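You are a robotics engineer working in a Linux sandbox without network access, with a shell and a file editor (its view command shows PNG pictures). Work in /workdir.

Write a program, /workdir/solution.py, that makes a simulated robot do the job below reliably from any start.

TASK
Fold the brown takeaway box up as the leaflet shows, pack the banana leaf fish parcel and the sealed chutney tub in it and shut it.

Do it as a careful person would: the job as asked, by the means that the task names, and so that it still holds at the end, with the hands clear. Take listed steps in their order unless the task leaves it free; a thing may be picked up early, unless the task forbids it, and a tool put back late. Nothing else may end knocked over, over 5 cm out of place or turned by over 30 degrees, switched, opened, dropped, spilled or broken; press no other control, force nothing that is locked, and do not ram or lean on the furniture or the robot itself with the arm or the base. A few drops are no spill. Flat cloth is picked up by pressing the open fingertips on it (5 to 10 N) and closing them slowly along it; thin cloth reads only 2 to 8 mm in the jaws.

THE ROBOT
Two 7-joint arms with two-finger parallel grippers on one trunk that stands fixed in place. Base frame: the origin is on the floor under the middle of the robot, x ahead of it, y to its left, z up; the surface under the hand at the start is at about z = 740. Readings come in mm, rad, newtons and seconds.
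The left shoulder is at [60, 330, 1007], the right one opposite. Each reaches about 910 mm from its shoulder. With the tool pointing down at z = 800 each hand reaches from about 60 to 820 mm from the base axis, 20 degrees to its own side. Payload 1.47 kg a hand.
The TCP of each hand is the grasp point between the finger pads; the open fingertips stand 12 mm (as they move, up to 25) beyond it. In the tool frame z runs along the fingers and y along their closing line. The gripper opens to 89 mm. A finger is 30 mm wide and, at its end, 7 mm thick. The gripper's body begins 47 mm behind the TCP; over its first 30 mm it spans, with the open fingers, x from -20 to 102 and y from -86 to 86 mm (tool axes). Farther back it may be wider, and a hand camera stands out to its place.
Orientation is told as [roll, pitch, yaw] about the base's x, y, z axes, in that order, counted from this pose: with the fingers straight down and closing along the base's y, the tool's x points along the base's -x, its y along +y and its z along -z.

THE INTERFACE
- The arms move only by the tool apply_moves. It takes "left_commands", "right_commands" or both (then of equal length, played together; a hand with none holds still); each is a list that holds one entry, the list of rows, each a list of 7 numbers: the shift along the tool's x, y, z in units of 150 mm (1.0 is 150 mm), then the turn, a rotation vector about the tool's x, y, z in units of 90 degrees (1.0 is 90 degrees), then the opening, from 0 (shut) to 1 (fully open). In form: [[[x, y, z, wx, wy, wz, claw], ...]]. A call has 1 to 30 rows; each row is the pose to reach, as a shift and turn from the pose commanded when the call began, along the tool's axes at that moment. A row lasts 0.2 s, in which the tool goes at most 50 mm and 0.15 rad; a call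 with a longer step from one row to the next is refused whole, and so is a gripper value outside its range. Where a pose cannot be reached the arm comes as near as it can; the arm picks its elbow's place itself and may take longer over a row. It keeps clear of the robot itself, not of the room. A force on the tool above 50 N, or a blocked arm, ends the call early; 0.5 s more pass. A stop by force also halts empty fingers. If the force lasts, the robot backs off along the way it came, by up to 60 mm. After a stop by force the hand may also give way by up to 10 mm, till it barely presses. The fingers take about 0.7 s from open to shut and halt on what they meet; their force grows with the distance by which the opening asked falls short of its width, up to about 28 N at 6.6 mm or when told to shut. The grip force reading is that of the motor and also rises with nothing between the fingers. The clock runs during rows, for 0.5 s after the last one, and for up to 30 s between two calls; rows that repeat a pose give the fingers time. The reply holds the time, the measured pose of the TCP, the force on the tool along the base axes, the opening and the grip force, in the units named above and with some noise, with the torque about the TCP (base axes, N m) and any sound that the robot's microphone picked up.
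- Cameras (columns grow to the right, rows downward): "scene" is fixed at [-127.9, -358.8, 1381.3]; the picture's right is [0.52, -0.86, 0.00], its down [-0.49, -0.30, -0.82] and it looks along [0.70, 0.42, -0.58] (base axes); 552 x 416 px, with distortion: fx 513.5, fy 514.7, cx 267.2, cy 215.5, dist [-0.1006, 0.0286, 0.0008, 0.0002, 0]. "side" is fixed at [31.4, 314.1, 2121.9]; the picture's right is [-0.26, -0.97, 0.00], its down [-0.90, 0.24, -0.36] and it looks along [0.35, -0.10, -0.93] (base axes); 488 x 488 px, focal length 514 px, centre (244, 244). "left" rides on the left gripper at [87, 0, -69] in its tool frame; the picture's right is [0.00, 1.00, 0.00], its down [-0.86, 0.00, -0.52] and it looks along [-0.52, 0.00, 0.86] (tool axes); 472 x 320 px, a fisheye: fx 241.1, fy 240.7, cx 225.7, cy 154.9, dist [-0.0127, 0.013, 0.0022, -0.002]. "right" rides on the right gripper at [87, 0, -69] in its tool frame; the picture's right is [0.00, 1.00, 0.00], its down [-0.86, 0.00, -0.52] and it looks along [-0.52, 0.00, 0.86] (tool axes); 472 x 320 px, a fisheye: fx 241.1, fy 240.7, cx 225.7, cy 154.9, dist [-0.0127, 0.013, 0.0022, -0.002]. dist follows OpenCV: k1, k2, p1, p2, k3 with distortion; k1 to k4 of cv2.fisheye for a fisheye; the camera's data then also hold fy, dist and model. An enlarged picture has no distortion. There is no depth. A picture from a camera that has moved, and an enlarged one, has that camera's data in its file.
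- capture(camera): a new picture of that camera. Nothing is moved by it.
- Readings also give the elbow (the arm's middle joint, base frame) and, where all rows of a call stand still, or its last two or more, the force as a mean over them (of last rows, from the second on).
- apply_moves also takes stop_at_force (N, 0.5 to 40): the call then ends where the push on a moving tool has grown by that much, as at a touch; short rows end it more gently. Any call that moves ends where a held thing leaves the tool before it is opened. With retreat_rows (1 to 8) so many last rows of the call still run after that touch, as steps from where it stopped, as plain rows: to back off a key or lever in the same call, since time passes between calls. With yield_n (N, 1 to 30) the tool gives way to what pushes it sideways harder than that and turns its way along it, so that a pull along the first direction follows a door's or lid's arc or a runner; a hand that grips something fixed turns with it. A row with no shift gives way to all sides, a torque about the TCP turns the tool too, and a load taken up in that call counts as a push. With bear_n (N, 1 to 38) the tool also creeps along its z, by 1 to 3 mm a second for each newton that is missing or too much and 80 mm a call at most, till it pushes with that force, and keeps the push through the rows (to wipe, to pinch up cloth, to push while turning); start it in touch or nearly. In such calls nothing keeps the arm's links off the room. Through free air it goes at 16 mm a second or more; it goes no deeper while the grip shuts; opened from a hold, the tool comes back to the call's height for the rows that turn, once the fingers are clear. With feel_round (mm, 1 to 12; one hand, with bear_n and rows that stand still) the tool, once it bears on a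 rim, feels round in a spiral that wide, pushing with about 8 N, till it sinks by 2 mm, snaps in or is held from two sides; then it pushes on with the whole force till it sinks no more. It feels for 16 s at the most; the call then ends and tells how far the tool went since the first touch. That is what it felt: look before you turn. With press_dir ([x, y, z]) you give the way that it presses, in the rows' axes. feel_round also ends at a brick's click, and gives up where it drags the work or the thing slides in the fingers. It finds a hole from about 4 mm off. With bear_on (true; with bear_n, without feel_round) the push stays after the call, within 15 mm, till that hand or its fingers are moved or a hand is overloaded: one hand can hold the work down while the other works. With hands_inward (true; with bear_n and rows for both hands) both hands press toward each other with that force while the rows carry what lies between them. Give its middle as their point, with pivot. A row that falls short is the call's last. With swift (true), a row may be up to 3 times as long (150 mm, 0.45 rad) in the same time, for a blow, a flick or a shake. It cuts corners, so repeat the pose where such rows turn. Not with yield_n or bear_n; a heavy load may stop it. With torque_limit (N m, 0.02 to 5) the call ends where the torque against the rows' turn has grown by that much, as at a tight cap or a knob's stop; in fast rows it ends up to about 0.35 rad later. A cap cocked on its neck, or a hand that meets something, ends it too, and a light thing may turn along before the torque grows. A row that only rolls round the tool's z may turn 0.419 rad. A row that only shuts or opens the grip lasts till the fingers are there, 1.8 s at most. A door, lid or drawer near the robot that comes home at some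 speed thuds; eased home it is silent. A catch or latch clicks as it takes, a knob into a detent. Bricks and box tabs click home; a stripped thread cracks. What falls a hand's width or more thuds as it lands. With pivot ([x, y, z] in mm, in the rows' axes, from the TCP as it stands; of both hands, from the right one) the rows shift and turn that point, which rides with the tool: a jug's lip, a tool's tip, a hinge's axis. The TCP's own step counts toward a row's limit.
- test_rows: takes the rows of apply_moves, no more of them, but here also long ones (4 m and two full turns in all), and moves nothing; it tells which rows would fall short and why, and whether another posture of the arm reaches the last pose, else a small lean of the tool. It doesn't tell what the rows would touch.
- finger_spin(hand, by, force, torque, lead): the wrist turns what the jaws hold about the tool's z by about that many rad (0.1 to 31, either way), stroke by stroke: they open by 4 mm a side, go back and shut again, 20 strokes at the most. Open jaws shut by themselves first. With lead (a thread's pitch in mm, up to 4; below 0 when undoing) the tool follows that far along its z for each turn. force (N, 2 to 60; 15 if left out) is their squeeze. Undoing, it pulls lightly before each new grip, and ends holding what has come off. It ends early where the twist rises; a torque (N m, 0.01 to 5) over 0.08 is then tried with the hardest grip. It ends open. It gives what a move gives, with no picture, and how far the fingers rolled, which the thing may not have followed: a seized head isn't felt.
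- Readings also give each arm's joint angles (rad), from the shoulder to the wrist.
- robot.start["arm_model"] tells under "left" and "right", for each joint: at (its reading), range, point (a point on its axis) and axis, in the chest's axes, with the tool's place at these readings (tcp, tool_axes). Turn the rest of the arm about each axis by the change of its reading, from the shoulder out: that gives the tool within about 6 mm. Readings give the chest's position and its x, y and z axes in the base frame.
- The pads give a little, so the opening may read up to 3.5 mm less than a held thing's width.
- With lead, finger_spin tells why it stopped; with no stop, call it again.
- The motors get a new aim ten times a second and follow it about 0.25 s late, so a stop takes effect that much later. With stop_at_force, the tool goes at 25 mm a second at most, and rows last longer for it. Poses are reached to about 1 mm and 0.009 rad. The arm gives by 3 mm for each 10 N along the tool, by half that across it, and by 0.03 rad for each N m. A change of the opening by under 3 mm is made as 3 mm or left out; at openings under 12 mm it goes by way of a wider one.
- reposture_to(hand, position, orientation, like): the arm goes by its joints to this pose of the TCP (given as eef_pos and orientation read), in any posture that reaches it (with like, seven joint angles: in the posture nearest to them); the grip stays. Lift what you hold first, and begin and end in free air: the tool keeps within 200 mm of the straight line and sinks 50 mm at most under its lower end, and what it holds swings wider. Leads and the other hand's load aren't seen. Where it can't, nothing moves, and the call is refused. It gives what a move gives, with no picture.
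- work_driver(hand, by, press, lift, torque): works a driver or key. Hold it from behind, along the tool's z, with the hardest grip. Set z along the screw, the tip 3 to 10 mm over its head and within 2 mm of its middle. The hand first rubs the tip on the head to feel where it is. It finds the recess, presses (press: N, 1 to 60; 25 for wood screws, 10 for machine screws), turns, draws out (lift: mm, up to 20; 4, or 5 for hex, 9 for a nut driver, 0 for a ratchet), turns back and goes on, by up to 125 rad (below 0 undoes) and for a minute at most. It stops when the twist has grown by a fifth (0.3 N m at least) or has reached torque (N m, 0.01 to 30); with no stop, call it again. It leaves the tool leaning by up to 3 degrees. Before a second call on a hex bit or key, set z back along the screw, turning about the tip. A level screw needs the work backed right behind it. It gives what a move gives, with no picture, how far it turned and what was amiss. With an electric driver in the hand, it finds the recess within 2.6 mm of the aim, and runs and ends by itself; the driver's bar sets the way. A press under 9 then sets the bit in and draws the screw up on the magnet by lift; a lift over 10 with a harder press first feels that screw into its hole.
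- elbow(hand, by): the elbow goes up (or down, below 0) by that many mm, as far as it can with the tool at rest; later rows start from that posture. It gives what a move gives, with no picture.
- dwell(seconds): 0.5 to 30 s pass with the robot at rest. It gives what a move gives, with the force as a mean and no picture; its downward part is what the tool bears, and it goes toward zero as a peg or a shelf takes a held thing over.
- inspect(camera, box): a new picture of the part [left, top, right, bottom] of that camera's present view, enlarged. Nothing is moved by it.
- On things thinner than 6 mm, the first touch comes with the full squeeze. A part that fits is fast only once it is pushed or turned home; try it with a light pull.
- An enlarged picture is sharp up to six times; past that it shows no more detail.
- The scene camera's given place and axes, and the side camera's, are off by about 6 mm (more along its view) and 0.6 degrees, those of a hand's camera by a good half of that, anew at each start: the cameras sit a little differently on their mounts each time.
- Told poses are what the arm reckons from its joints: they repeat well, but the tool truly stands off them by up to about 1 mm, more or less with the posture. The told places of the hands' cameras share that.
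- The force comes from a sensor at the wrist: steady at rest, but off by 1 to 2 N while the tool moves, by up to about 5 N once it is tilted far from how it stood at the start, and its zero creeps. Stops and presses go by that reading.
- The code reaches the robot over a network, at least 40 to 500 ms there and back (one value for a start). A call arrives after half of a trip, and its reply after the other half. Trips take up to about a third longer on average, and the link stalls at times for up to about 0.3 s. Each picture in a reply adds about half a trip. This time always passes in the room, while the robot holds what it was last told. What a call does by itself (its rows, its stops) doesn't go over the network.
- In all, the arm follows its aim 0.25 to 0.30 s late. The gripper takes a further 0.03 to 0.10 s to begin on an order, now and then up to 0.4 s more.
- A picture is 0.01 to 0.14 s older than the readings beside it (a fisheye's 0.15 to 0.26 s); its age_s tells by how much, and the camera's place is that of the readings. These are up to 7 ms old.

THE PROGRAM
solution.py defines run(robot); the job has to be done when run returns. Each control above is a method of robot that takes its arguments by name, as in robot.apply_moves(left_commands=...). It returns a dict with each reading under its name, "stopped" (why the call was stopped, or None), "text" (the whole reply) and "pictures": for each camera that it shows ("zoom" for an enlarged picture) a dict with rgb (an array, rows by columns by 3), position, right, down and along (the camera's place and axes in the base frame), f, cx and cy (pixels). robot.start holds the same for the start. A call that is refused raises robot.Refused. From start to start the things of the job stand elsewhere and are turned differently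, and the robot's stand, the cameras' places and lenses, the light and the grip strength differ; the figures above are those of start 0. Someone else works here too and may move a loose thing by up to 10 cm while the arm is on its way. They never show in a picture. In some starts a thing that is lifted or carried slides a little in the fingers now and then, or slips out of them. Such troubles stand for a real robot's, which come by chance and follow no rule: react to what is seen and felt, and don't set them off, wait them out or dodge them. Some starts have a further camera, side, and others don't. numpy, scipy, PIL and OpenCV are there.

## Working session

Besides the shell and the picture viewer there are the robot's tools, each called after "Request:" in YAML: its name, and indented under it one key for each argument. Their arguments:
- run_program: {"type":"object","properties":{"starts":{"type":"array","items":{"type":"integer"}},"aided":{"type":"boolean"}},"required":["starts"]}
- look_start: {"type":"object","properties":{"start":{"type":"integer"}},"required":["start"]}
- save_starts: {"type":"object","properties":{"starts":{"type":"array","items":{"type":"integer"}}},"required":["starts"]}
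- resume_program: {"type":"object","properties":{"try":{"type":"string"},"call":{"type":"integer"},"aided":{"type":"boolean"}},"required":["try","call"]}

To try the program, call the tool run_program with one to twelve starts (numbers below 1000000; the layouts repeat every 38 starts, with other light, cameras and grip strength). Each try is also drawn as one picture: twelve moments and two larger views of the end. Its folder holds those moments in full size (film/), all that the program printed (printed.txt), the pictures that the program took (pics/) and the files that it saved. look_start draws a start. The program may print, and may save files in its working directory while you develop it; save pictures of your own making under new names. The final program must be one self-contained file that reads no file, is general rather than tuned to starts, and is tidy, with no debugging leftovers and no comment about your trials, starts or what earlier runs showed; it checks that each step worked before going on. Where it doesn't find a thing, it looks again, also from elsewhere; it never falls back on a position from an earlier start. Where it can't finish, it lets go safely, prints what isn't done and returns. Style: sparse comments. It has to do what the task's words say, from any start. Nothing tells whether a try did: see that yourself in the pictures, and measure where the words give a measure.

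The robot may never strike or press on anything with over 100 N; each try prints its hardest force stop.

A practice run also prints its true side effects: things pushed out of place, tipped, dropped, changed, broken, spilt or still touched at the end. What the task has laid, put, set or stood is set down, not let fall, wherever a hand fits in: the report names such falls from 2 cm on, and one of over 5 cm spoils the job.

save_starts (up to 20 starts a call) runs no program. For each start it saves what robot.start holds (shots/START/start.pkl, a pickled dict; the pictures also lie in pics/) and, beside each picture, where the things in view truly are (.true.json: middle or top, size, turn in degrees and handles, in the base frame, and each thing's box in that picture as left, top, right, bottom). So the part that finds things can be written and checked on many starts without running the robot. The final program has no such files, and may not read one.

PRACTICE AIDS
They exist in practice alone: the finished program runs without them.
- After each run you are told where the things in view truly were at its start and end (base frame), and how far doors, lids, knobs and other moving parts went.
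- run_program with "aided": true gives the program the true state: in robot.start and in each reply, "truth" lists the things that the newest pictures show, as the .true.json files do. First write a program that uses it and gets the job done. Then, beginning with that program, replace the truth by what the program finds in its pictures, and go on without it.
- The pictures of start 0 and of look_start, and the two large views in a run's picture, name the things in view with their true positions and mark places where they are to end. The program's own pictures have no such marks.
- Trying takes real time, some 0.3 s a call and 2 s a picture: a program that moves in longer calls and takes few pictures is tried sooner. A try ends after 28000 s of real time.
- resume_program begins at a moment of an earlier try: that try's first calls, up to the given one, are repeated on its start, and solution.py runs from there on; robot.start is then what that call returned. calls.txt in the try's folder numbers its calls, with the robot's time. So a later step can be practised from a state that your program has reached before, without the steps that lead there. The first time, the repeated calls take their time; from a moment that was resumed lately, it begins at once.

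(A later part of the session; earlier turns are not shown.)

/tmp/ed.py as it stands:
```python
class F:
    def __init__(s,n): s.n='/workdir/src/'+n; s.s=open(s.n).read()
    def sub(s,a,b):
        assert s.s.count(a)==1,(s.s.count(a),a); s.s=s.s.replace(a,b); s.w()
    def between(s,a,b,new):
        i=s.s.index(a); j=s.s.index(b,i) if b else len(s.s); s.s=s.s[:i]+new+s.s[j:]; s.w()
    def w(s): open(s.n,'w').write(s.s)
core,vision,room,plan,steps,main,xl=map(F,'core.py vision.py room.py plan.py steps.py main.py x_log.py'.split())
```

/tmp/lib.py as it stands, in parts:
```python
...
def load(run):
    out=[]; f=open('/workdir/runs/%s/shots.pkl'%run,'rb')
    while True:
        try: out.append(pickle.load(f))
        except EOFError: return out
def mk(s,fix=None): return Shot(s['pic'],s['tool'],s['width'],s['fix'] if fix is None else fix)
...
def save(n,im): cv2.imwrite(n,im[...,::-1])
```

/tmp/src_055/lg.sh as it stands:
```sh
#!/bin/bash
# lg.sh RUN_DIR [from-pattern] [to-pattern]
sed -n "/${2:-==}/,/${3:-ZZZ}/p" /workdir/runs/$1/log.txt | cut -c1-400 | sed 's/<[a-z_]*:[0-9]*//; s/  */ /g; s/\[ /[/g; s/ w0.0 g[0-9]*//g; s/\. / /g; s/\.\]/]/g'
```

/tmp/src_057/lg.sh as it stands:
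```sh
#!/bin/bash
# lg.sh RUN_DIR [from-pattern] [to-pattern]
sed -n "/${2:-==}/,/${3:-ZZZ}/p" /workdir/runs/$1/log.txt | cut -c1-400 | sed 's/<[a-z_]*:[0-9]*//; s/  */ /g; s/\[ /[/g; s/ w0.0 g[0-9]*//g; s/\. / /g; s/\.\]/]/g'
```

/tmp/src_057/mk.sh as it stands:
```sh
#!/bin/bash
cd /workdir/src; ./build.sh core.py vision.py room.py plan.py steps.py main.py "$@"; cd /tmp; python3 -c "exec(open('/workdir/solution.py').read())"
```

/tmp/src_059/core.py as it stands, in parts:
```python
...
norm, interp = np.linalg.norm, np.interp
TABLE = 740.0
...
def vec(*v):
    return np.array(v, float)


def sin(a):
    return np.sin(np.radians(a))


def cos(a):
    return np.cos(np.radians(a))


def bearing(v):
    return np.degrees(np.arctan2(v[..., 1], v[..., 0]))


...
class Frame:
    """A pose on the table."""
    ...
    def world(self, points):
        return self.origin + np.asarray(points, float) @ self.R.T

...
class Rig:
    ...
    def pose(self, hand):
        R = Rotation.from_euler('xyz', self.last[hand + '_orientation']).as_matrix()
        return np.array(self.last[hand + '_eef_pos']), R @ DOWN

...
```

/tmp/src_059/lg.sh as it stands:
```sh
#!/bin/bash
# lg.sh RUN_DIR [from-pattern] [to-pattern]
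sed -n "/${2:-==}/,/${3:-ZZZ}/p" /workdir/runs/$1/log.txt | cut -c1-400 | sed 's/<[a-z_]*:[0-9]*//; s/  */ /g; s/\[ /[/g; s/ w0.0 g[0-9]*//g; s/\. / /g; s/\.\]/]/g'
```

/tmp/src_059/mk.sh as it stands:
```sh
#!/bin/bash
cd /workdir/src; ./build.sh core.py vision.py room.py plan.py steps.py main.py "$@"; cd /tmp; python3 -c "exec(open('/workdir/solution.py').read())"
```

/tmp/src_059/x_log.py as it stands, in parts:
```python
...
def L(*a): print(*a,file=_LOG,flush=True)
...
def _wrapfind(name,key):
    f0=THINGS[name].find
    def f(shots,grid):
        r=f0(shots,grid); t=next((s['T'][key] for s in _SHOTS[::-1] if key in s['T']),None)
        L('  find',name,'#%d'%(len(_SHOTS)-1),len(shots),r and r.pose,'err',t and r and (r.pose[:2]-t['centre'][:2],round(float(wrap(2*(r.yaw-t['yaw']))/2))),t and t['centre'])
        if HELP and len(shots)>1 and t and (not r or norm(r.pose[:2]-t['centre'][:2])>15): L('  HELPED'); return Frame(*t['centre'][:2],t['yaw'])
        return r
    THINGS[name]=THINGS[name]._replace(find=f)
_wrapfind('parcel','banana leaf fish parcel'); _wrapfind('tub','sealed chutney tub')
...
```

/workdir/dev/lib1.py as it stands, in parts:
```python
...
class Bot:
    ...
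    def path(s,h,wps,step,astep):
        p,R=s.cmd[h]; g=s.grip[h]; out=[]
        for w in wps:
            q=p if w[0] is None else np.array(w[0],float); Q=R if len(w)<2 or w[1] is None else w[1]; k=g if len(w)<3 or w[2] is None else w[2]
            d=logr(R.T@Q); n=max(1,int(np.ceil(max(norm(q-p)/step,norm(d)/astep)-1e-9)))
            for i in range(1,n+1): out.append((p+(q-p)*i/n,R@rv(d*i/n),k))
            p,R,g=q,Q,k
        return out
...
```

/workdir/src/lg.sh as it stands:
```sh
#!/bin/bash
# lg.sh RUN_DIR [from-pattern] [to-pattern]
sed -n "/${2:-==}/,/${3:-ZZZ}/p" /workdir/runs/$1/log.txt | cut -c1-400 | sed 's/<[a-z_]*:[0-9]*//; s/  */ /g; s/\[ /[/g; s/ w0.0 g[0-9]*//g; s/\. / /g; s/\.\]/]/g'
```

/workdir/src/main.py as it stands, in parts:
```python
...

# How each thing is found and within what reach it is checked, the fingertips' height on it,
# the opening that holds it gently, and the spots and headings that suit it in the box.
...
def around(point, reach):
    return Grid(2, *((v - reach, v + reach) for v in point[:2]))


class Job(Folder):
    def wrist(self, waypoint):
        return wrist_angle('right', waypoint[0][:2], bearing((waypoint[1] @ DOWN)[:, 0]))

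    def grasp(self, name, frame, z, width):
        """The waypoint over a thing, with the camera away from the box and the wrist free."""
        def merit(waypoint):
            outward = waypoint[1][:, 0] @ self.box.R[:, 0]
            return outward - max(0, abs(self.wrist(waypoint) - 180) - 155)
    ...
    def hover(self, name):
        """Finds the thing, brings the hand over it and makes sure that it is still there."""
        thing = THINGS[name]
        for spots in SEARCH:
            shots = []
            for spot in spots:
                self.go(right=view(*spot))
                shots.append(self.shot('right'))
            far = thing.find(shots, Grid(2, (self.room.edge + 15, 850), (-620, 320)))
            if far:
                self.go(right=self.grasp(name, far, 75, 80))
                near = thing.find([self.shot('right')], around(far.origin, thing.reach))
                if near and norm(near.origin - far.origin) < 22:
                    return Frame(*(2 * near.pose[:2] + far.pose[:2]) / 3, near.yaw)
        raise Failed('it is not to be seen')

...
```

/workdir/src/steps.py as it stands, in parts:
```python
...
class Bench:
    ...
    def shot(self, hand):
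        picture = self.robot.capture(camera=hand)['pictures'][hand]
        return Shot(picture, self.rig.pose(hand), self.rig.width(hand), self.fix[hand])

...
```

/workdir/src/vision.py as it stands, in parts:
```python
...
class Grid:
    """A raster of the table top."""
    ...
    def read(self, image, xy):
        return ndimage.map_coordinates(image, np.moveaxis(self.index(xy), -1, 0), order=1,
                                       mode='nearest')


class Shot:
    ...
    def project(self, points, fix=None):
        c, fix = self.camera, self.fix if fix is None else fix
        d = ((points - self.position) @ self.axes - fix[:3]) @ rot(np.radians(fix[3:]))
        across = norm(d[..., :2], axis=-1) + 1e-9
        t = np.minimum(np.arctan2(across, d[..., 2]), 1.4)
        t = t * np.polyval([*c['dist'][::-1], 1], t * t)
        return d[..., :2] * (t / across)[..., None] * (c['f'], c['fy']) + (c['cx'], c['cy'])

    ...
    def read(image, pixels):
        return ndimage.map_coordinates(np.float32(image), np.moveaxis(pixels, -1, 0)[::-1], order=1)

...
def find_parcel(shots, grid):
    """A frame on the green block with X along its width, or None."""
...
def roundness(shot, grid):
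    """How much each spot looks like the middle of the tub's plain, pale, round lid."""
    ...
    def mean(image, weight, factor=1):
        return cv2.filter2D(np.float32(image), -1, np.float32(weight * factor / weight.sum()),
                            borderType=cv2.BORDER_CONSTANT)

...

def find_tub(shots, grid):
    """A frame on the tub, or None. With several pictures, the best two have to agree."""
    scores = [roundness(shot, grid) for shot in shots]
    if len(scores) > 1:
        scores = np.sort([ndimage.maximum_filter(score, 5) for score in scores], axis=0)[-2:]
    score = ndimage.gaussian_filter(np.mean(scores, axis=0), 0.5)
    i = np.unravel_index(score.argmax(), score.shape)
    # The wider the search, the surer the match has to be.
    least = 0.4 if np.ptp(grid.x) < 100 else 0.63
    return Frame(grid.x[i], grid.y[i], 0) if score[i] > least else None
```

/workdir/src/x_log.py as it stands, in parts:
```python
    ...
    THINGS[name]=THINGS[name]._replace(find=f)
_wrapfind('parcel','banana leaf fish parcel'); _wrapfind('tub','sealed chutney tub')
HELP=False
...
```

View /tmp/a.png

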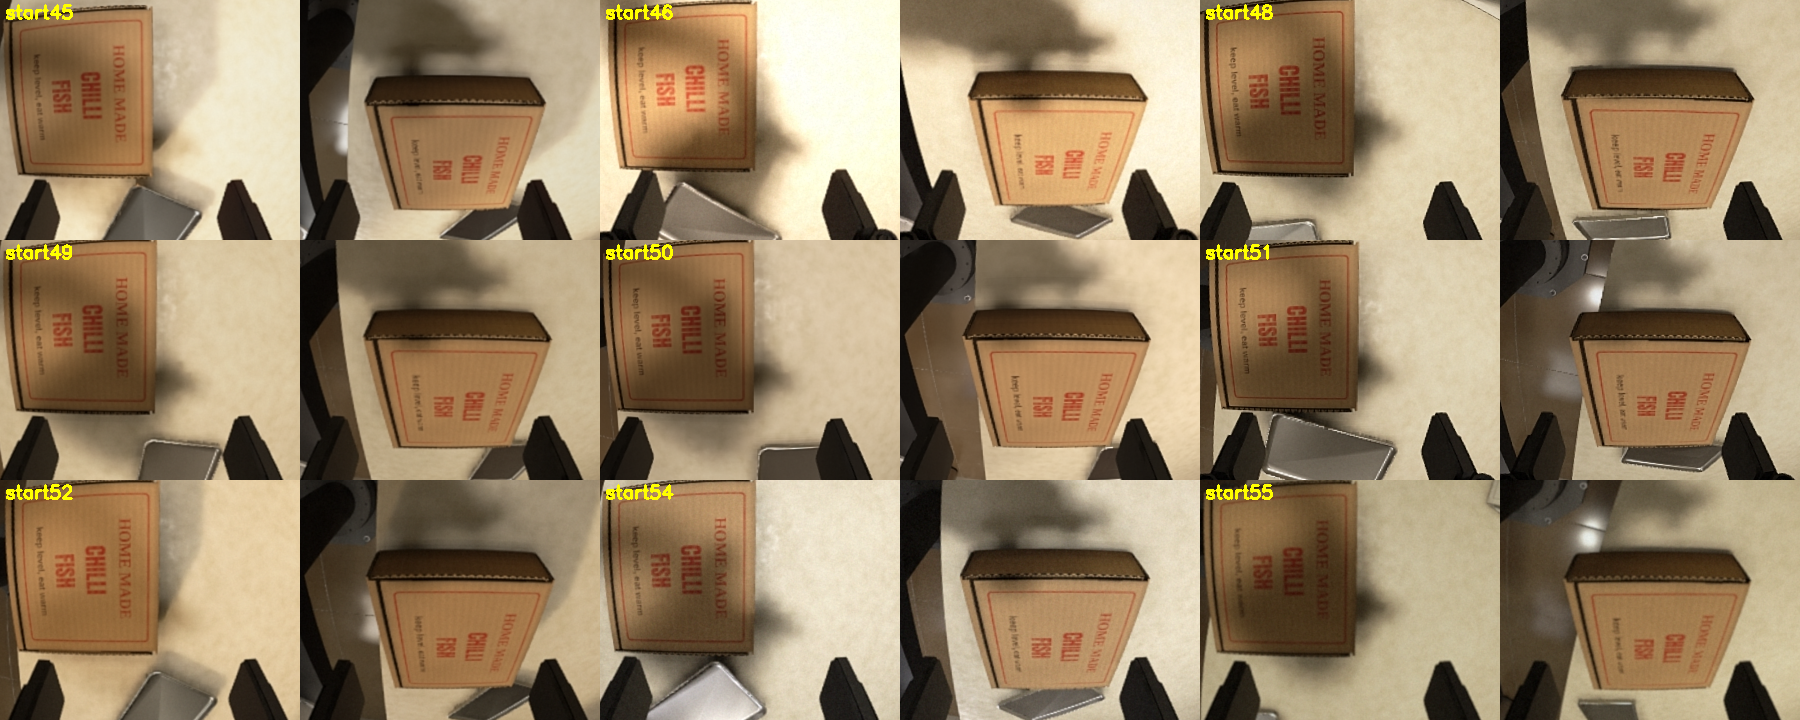

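```bash
cd /workdir; cat > /tmp/c7.py <<'E'
exec(open('/tmp/lib.py').read())
import glob
runs=sorted(os.path.basename(os.path.dirname(p)) for p in glob.glob('/workdir/runs/0[56][0-9]_*/shots.pkl'))
ims=[]; N=[]
for r in runs:
    if r<'055': continue
    S=load(r)
    for i,s in enumerate(S):
        if s['hand']!='right' or s['tool'][0][2]>TABLE+130 or 'sealed chutney tub' not in s['T'] or 'parcel' in s['where']: continue
        t=s['T']['sealed chutney tub']['centre']; p=s['T'].get('banana leaf fish parcel')
        if p and norm(np.array(p['centre'][:2])-s['tool'][0][:2])<30: continue
        sh=mk(s); g=around(s['tool'][0],46); sc=ndimage.gaussian_filter(roundness(sh,g),.5); k=np.unravel_index(sc.argmax(),sc.shape)
        print(r,i,'%.2f'%sc[k],vec(g.x[k],g.y[k])-t[:2],s['tool'][0][:2]-t[:2]); N.append(s)
        im=s['pic']['rgb'].copy()
        for q in sh.project(np.array([(g.x[k]+25.5*cos(a),g.y[k]+25.5*sin(a),TABLE+33) for a in range(0,360,20)])): cv2.circle(im,tuple(np.int32(q+.5)),1,(255,0,0),-1)
        im=im[30:260,100:350].copy(); cv2.putText(im,r[:3]+r[9:]+' %.2f'%sc[k],(3,15),0,.5,(0,0,255),2); ims.append(im)
pickle.dump(N,open('/tmp/near.pkl','wb'))
while len(ims)%7: ims.append(ims[0]*0)
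save('/tmp/a.png',np.vstack([np.hstack(ims[i:i+7]) for i in range(0,len(ims),7)]))
E
python3 /tmp/c7.py; for r in runs/059_* runs/062_*; do src/lg.sh ${r#runs/} '== front wall' '== flap' | grep -E -B0 -A1 "click'" | tr '\n' ' ' | sed "s/.*heard: //" | cut -c1-150; echo; done
```

```text
055_start15 26 0.53 [5.3 4.7] [1.3 0.7]
056_start1 8 0.79 [ 4.  -5.1] [ 6.  -3.1]
056_start1 9 0.46 [  1.8 -36.6] [-0.2 -6.6]
056_start10 8 0.82 [ 1.7 -1. ] [1.7 1. ]
056_start10 9 0.70 [ 2.2 -1.5] [ 0.2 -3.5]
056_start11 8 0.68 [ 2.7 -2.3] [-1.3 -4.3]
056_start11 9 0.24 [-28.1  -6.2] [-0.1 -0.2]
056_start2 8 0.62 [-2.4 -0.9] [-0.4 -0.9]
056_start2 9 0.71 [-1.9 -2.1] [ 0.1 -0.1]
056_start3 8 0.64 [-0.6  2.2] [-2.6  0.2]
056_start3 9 0.29 [ -2.5 -35.2] [-0.5 -3.2]
056_start5 8 0.54 [1.8 3.8] [ 1.8 -0.2]
056_start5 9 0.20 [  9.4 -16.1] [-0.6 -0.1]
056_start7 8 0.64 [-5.  -0.5] [-3.  -6.5]
056_start7 9 0.43 [  4.  -20.2] [ 0.  -0.2]
056_start8 8 0.83 [-2.7  0.5] [-0.7 -1.5]
056_start8 9 0.88 [-3.8  0.6] [-1.8 -1.4]
057_start0 40 0.43 [ 3.7 -2.4] [ 1.7 -4.4]
057_start15 41 0.51 [4.9 3.9] [-1.1 -0.1]
057_start9 40 0.61 [ 0.7 -1.9] [-1.3  2.1]
058_start38 27 0.64 [1.5 4.9] [1.5 0.9]
058_start39 31 0.58 [-0.6  0.9] [-0.6  0.9]
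058_start40 27 0.52 [0.2 0.9] [ 0.2 -3.1]
058_start44 27 0.82 [ 1.  -0.8] [ 3.  -4.8]
059_start39 26 0.50 [-0.8  0.4] [1.2 2.4]
059_start41 28 0.66 [ 2.6 -2. ] [2.6 0. ]
059_start43 27 0.66 [-0.3  2.8] [5.7 2.8]
059_start60 27 0.43 [-2.   0.4] [-2.  -1.6]
059_start78 27 0.64 [3.3 7.5] [ 1.3 -4.5]
059_start80 27 0.51 [-2.5  0. ] [-2.5 -2. ]
059_start82 27 0.65 [-3.1 -2. ] [-5.1  0. ]
062_start45 27 0.73 [-0.6  2.1] [-0.6  2.1]
062_start46 26 0.56 [7.3 0.2] [3.3 4.2]
062_start48 27 0.75 [ 0.5 -3. ] [0.5 1. ]
062_start49 27 0.70 [-1.8  0.4] [0.2 4.4]
062_start50 26 0.58 [-4.6  1.5] [-4.6  3.5]
062_start51 27 0.47 [67.4  1.4] [61.4  7.4]
062_start51 32 0.78 [1.5 7. ] [3.5 1. ]
062_start52 27 0.88 [ 1.8 -0.5] [ 3.8 -0.5]
062_start54 27 0.67 [0.8 2.4] [-3.2  2.4]
062_start55 27 0.63 [-2.3  1.3] [-0.3  1.3]
click, click']  437 front_wall:1019 L[-34.8 51.8 2.9] F[-0.2 1 25.4] R[17.7 -78.1 53 ] F[8.2 -4.9 20.5]  

click, click']  468 front_wall:1019 L[-35 50.4 3.7] F[0.2 -0.1 3 ] R[19.6 -78.6 52.6] F[7 -4.5 19.7]  

click, click']  398 front_wall:1019 L[-34.8 49.2 2.8] F[0.7 -0.1 25.2] R[20.5 -79.2 52.5] F[5.3 -4.9 18.2]  



click, click']  402 front_wall:1019 L[-34.2 51 3.5] F[1.1 0 3.5] R[19.5 -78.2 53 ] F[5.5 -5.8 16.8]  

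click, click']  393 front_wall:1019 L[-35.4 53.2 2.6] F[0.4 3.8 23.4] R[19.4 -78.2 53 ] F[6.8 -4.9 19.2]  

click, click']  409 front_wall:1019 L[-34.4 51.2 2.5] F[0 0.1 26 ] R[20.2 -79.1 53.2] F[5.7 -4.7 18.7]  

click, click']  432 front_wall:1019 L[-35.8 51 3.1] F[0.7 1.9 25.2] R[18.7 -78.4 52 ] F[7 -4.4 20 ]  

click, click']  426 front_wall:1025 L[-36.4 50.9 3.5] F[-1.6 1 2.9] R[19.7 -79.5 52.8] F[7 -5.8 17.9]  

click, click']  376 front_wall:1025 L[-34.6 50.5 2.7] F[-0.3 0.5 24.9] R[19 -78.9 53.1] F[6.2 -5.4 20.1]  

click, click']  412 front_wall:1025 L[-35 51.3 4.3] F[-0.7 -0.1 -0.3] R[19.8 -78.4 52.4] F[7.5 -5.7 21.2]  

click, click']  419 front_wall:1025 L[-35 51.9 2.7] F[0 2.9 24.1] R[20.3 -77.9 52.8] F[6.2 -4.6 17.1]  

click, click']  384 front_wall:1025 L[-35.4 51.3 2.6] F[0.1 1.5 24.6] R[20 -78.9 52.9] F[6 -5.7 19.3]  

click, click']  428 front_wall:1025 L[-38.4 53.8 3.9] F[-0.1 0.7 2.4] R[20 -78.7 53 ] F[5.8 -5.5 18.1]  

click, click']  408 front_wall:1025 L[-34.9 52.2 3.1] F[-0.4 5.2 24.5] R[20.2 -77.5 52.6] F[6.3 -5.6 17.8]  

click, click']  453 front_wall:1025 L[-35 51.2 2.8] F[0.3 2.3 24.4] R[19 -77.6 52.6] F[7.3 -5.6 19.3]  

click, click']  398 front_wall:1025 L[-34.7 50.9 2.7] F[0.6 1.6 25.9] R[20.4 -79.6 52.6] F[4.7 -5.6 17.4]  
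```

View /tmp/a.png

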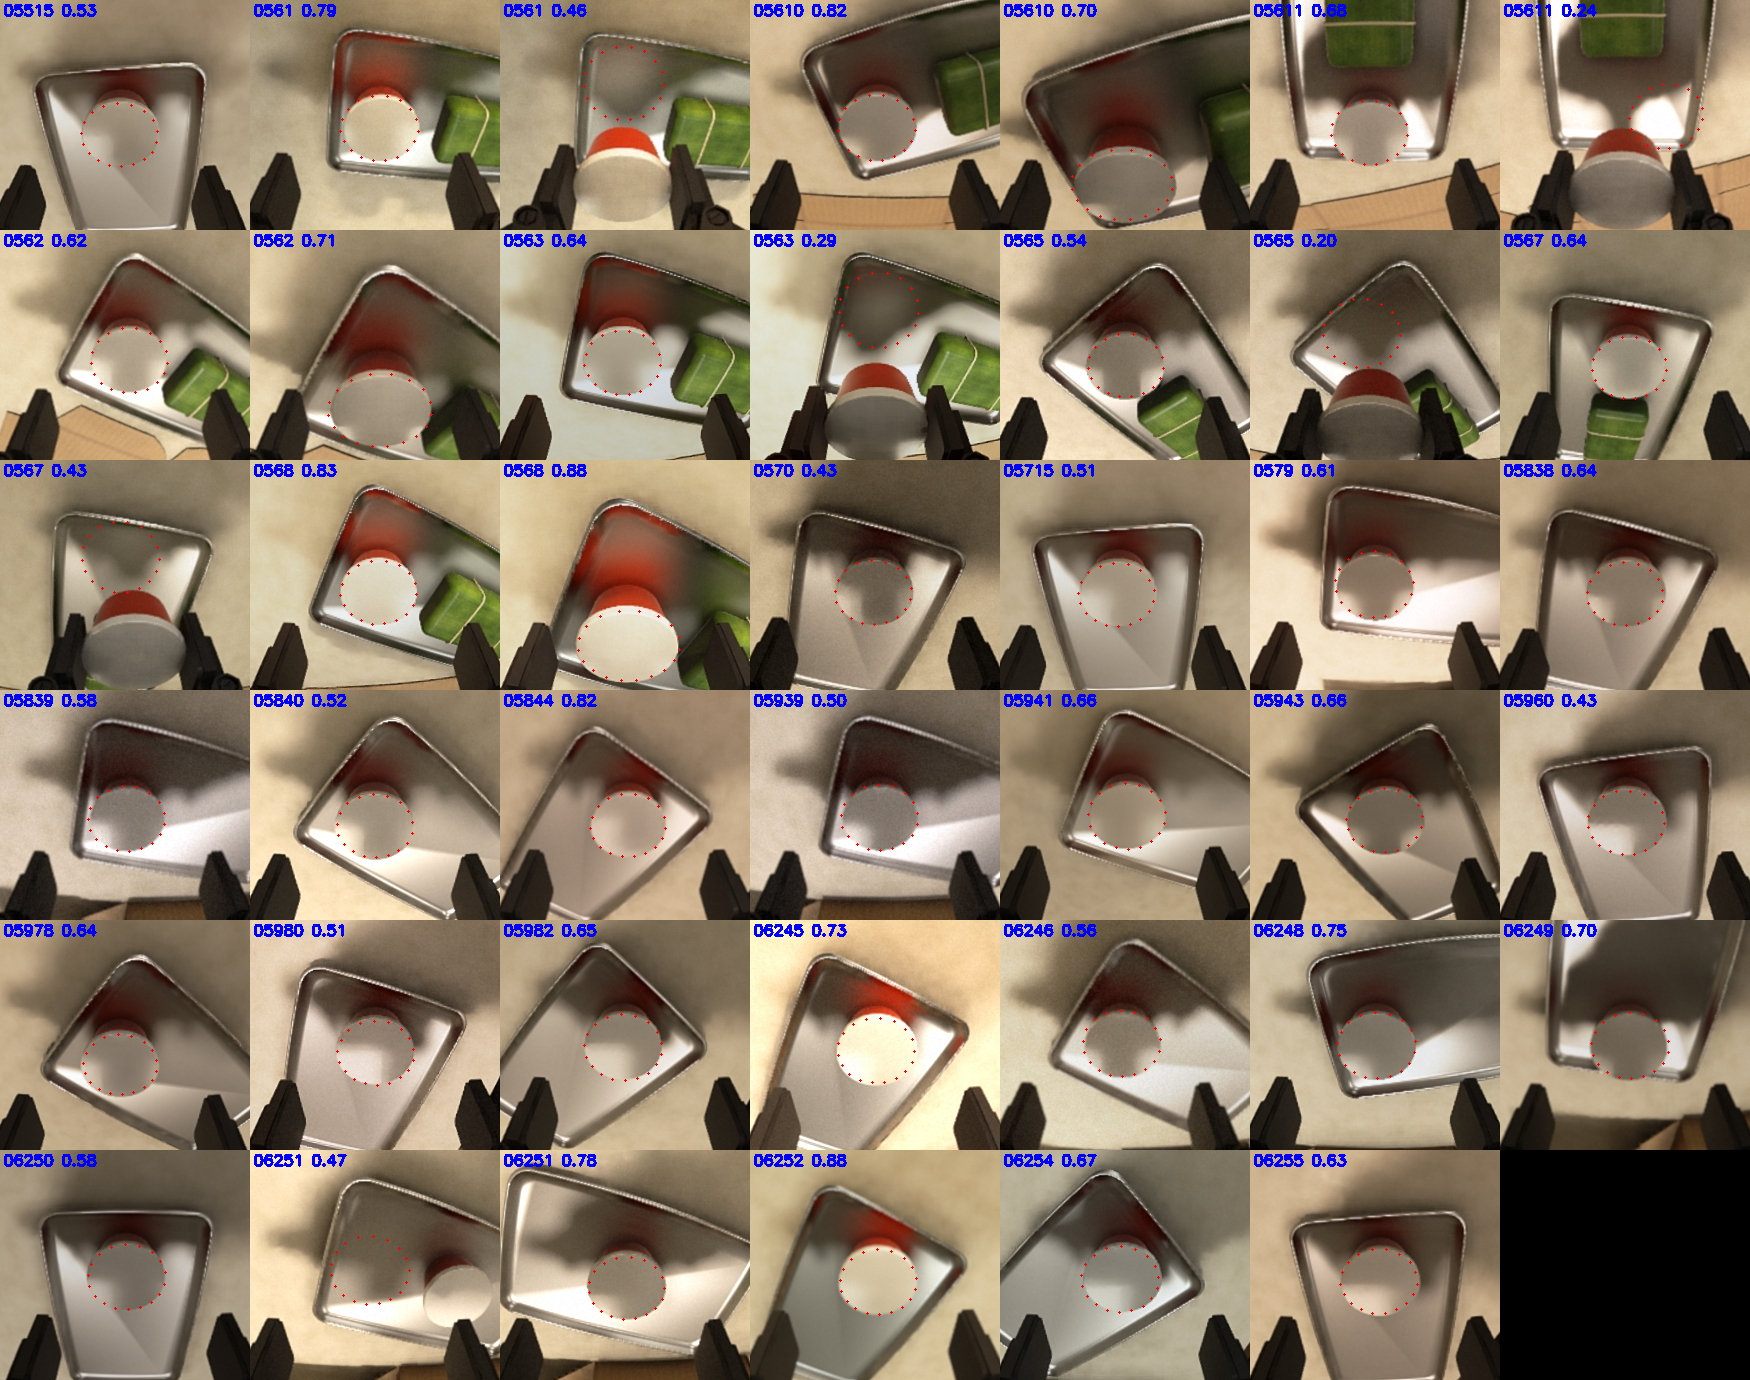

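```bash
cd /workdir; cat > /tmp/c8.py <<'E'
exec(open('/tmp/lib.py').read())
N=pickle.load(open('/tmp/near.pkl','rb'))
def red(sh,xy):
    to=bearing(sh.position[:2]-xy)
    pts=np.array([(xy[0]+22*cos(to+a),xy[1]+22*sin(to+a),TABLE+z) for a in (-30,-15,0,15,30) for z in (4,9,14,19)])
    return -sh.read(sh.green,sh.project(pts))
for n,s in enumerate(N):
    sh=mk(s); g=around(s['tool'][0],46); sc=ndimage.gaussian_filter(roundness(sh,g),.5); k=np.unravel_index(sc.argmax(),sc.shape)
    t=s['T']['sealed chutney tub']['centre']; xy=vec(g.x[k],g.y[k]); r=red(sh,xy)
    print('%.2f d=%.0f z=%.0f red %.2f %.2f'%(sc[k],norm(xy-t[:2]),t[2],np.median(r),r.mean()),end=' | ' if n%3!=2 else '\n')
E
python3 /tmp/c8.py; grep -h 'find tub' runs/059_*/log.txt runs/062_*/log.txt | grep ' 3 \[' | sed 's/.*err//' | cut -c1-30 | tr '\n' ' '
```

```text
0.53 d=7 z=760 red 0.50 0.40 | 0.79 d=6 z=760 red 0.99 0.94 | 0.46 d=37 z=821 red 0.08 0.08
0.82 d=2 z=760 red 0.56 0.50 | 0.70 d=3 z=760 red 0.89 0.85 | 0.68 d=4 z=760 red 0.38 0.39
0.24 d=29 z=827 red 0.11 0.11 | 0.62 d=3 z=760 red 0.56 0.59 | 0.71 d=3 z=760 red 0.83 0.84
0.64 d=2 z=760 red 0.85 0.68 | 0.29 d=35 z=823 red 0.24 0.23 | 0.54 d=4 z=760 red 0.46 0.51
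0.20 d=19 z=828 red 0.07 0.06 | 0.64 d=5 z=760 red 0.64 0.64 | 0.43 d=21 z=828 red -0.04 -0.04
0.83 d=3 z=760 red 0.86 0.80 | 0.88 d=4 z=760 red 1.06 1.08 | 0.43 d=4 z=760 red 0.38 0.37
0.51 d=6 z=760 red 0.56 0.45 | 0.61 d=2 z=760 red 0.60 0.62 | 0.64 d=5 z=760 red 0.49 0.42
0.58 d=1 z=760 red 0.60 0.58 | 0.52 d=1 z=760 red 0.43 0.43 | 0.82 d=1 z=760 red 0.68 0.64
0.50 d=1 z=760 red 0.60 0.59 | 0.66 d=3 z=760 red 0.43 0.44 | 0.66 d=3 z=760 red 0.65 0.63
0.43 d=2 z=760 red 0.45 0.39 | 0.64 d=8 z=760 red 0.58 0.52 | 0.51 d=2 z=760 red 0.41 0.32
0.65 d=4 z=760 red 0.39 0.37 | 0.73 d=2 z=760 red 1.00 0.82 | 0.56 d=7 z=760 red 0.60 0.64
0.75 d=3 z=760 red 0.41 0.42 | 0.70 d=2 z=760 red 0.36 0.36 | 0.58 d=5 z=760 red 0.45 0.42
0.47 d=67 z=760 red 0.03 0.03 | 0.78 d=7 z=760 red 0.41 0.35 | 0.88 d=2 z=760 red 0.85 0.71
0.67 d=3 z=760 red 0.50 0.41 | 0.63 d=3 z=760 red 0.38 0.39 |  (array([1., 3.]), -82) [452.0  (array([4., 0.]), -73) [587.0  (array([5., 2.]), -40) [578.0  (array([-3., -1.]), -25) [392  (array([ 1., -4.]), -58) [576  (array([-2., -2.]), 10) [377.  (array([-5.,  0.]), 37) [396.  (array([0., 3.]), 11) [523.0,  (array([4., 5.]), -65) [521.0  (array([0., 1.]), 72) [447.0,  (array([1., 4.]), 1) [556.0,   (array([-4.,  4.]), -7) [609.  (array([5., 0.]), -88) [606.0  (array([4., 1.]), 89) [549.0,  (array([3., 0.]), 21) [512.0,  (array([-2.,  3.]), 38) [411.  (array([0., 1.]), -24) [499.0 
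```

```bash
cd /workdir; cat > /tmp/e2.py <<'E'
exec(open('/tmp/ed.py').read())
vision.between("def find_tub(shots, grid):",None,'''def roundest(shots, grid):
    """A frame on the roundest spot, and its score. Of several pictures, two have to agree."""
    scores = [roundness(shot, grid) for shot in shots]
    if len(scores) > 1:
        scores = np.sort([ndimage.maximum_filter(score, 5) for score in scores], axis=0)[-2:]
    score = ndimage.gaussian_filter(np.mean(scores, axis=0), 0.5)
    i = np.unravel_index(score.argmax(), score.shape)
    return Frame(grid.x[i], grid.y[i], 0), score[i]


def find_tub(shots, grid):
    frame, score = roundest(shots, grid)
    return frame if score > 0.63 else None


def around(point, reach):
    return Grid(2, *((v - reach, v + reach) for v in point[:2]))


def close_parcel(shot, point):
    return find_parcel([shot], around(point, 100))


def close_tub(shot, point):
    """In the hand's shadow the lid is faint, so the red wall has to show under it as well."""
    frame, score = roundest([shot], around(point, 46))
    facing = bearing(shot.position - frame.origin) + np.arange(-30, 31, 15)
    wall = frame.world([(22 * cos(a), 22 * sin(a), z) for a in facing for z in (4, 9, 14, 19)])
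    red = -np.median(shot.read(shot.green, shot.project(wall)))
    return frame if score > 0.3 and red > 0.18 else None
''')
main.between("# How each thing is found","class Job(Folder):",'''# How each thing is found from afar and from close by, the fingertips' height on it, the
# opening that holds it gently, and the spots and headings that suit it in the box.
Thing = namedtuple('Thing', 'find close height grip spots headings')
THINGS = {'parcel': Thing(find_parcel, close_parcel, 9, 45, [(-36, 5)], (0, 180)),
          'tub': Thing(find_tub, close_tub, 16, 46,
                       [(45, 5), (-45, 5), *product((60, -60), (-22, 30))], (90,))}


''')
main.sub("near = thing.find([self.shot('right')], around(far.origin, thing.reach))","near = thing.close(self.shot('right'), far.origin)")
xl.sub("    THINGS[name]=THINGS[name]._replace(find=f)","""    c0=THINGS[name].close
    def c(shot,p):
        r=c0(shot,p); t=next((s['T'][key] for s in _SHOTS[::-1] if key in s['T']),None)
        L('  close',name,'#%d'%(len(_SHOTS)-1),r and r.pose,'err',t and r and (r.pose[:2]-t['centre'][:2]),t and t['centre']); return r
    THINGS[name]=THINGS[name]._replace(find=f,close=c)""")
E
python3 /tmp/e2.py; cat > /tmp/c9.py <<'E'
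exec(open('/tmp/lib.py').read())
N=pickle.load(open('/tmp/near.pkl','rb'))
print([ (lambda f,t: None if f is None else int(norm(f.pose[:2]-t[:2])))(close_tub(mk(s),s['tool'][0]),s['T']['sealed chutney tub']['centre']) for s in N])
E
python3 /tmp/c9.py; src/mk.sh x_log.py
```

```text
[7, 6, None, 1, 2, 3, None, 2, 2, 2, None, 4, None, 5, None, 2, 3, 4, 6, 2, 5, 1, 0, 1, 0, 3, 2, 2, 8, 2, 3, 2, 7, 3, 1, 4, None, 7, 1, 2, 2]
```

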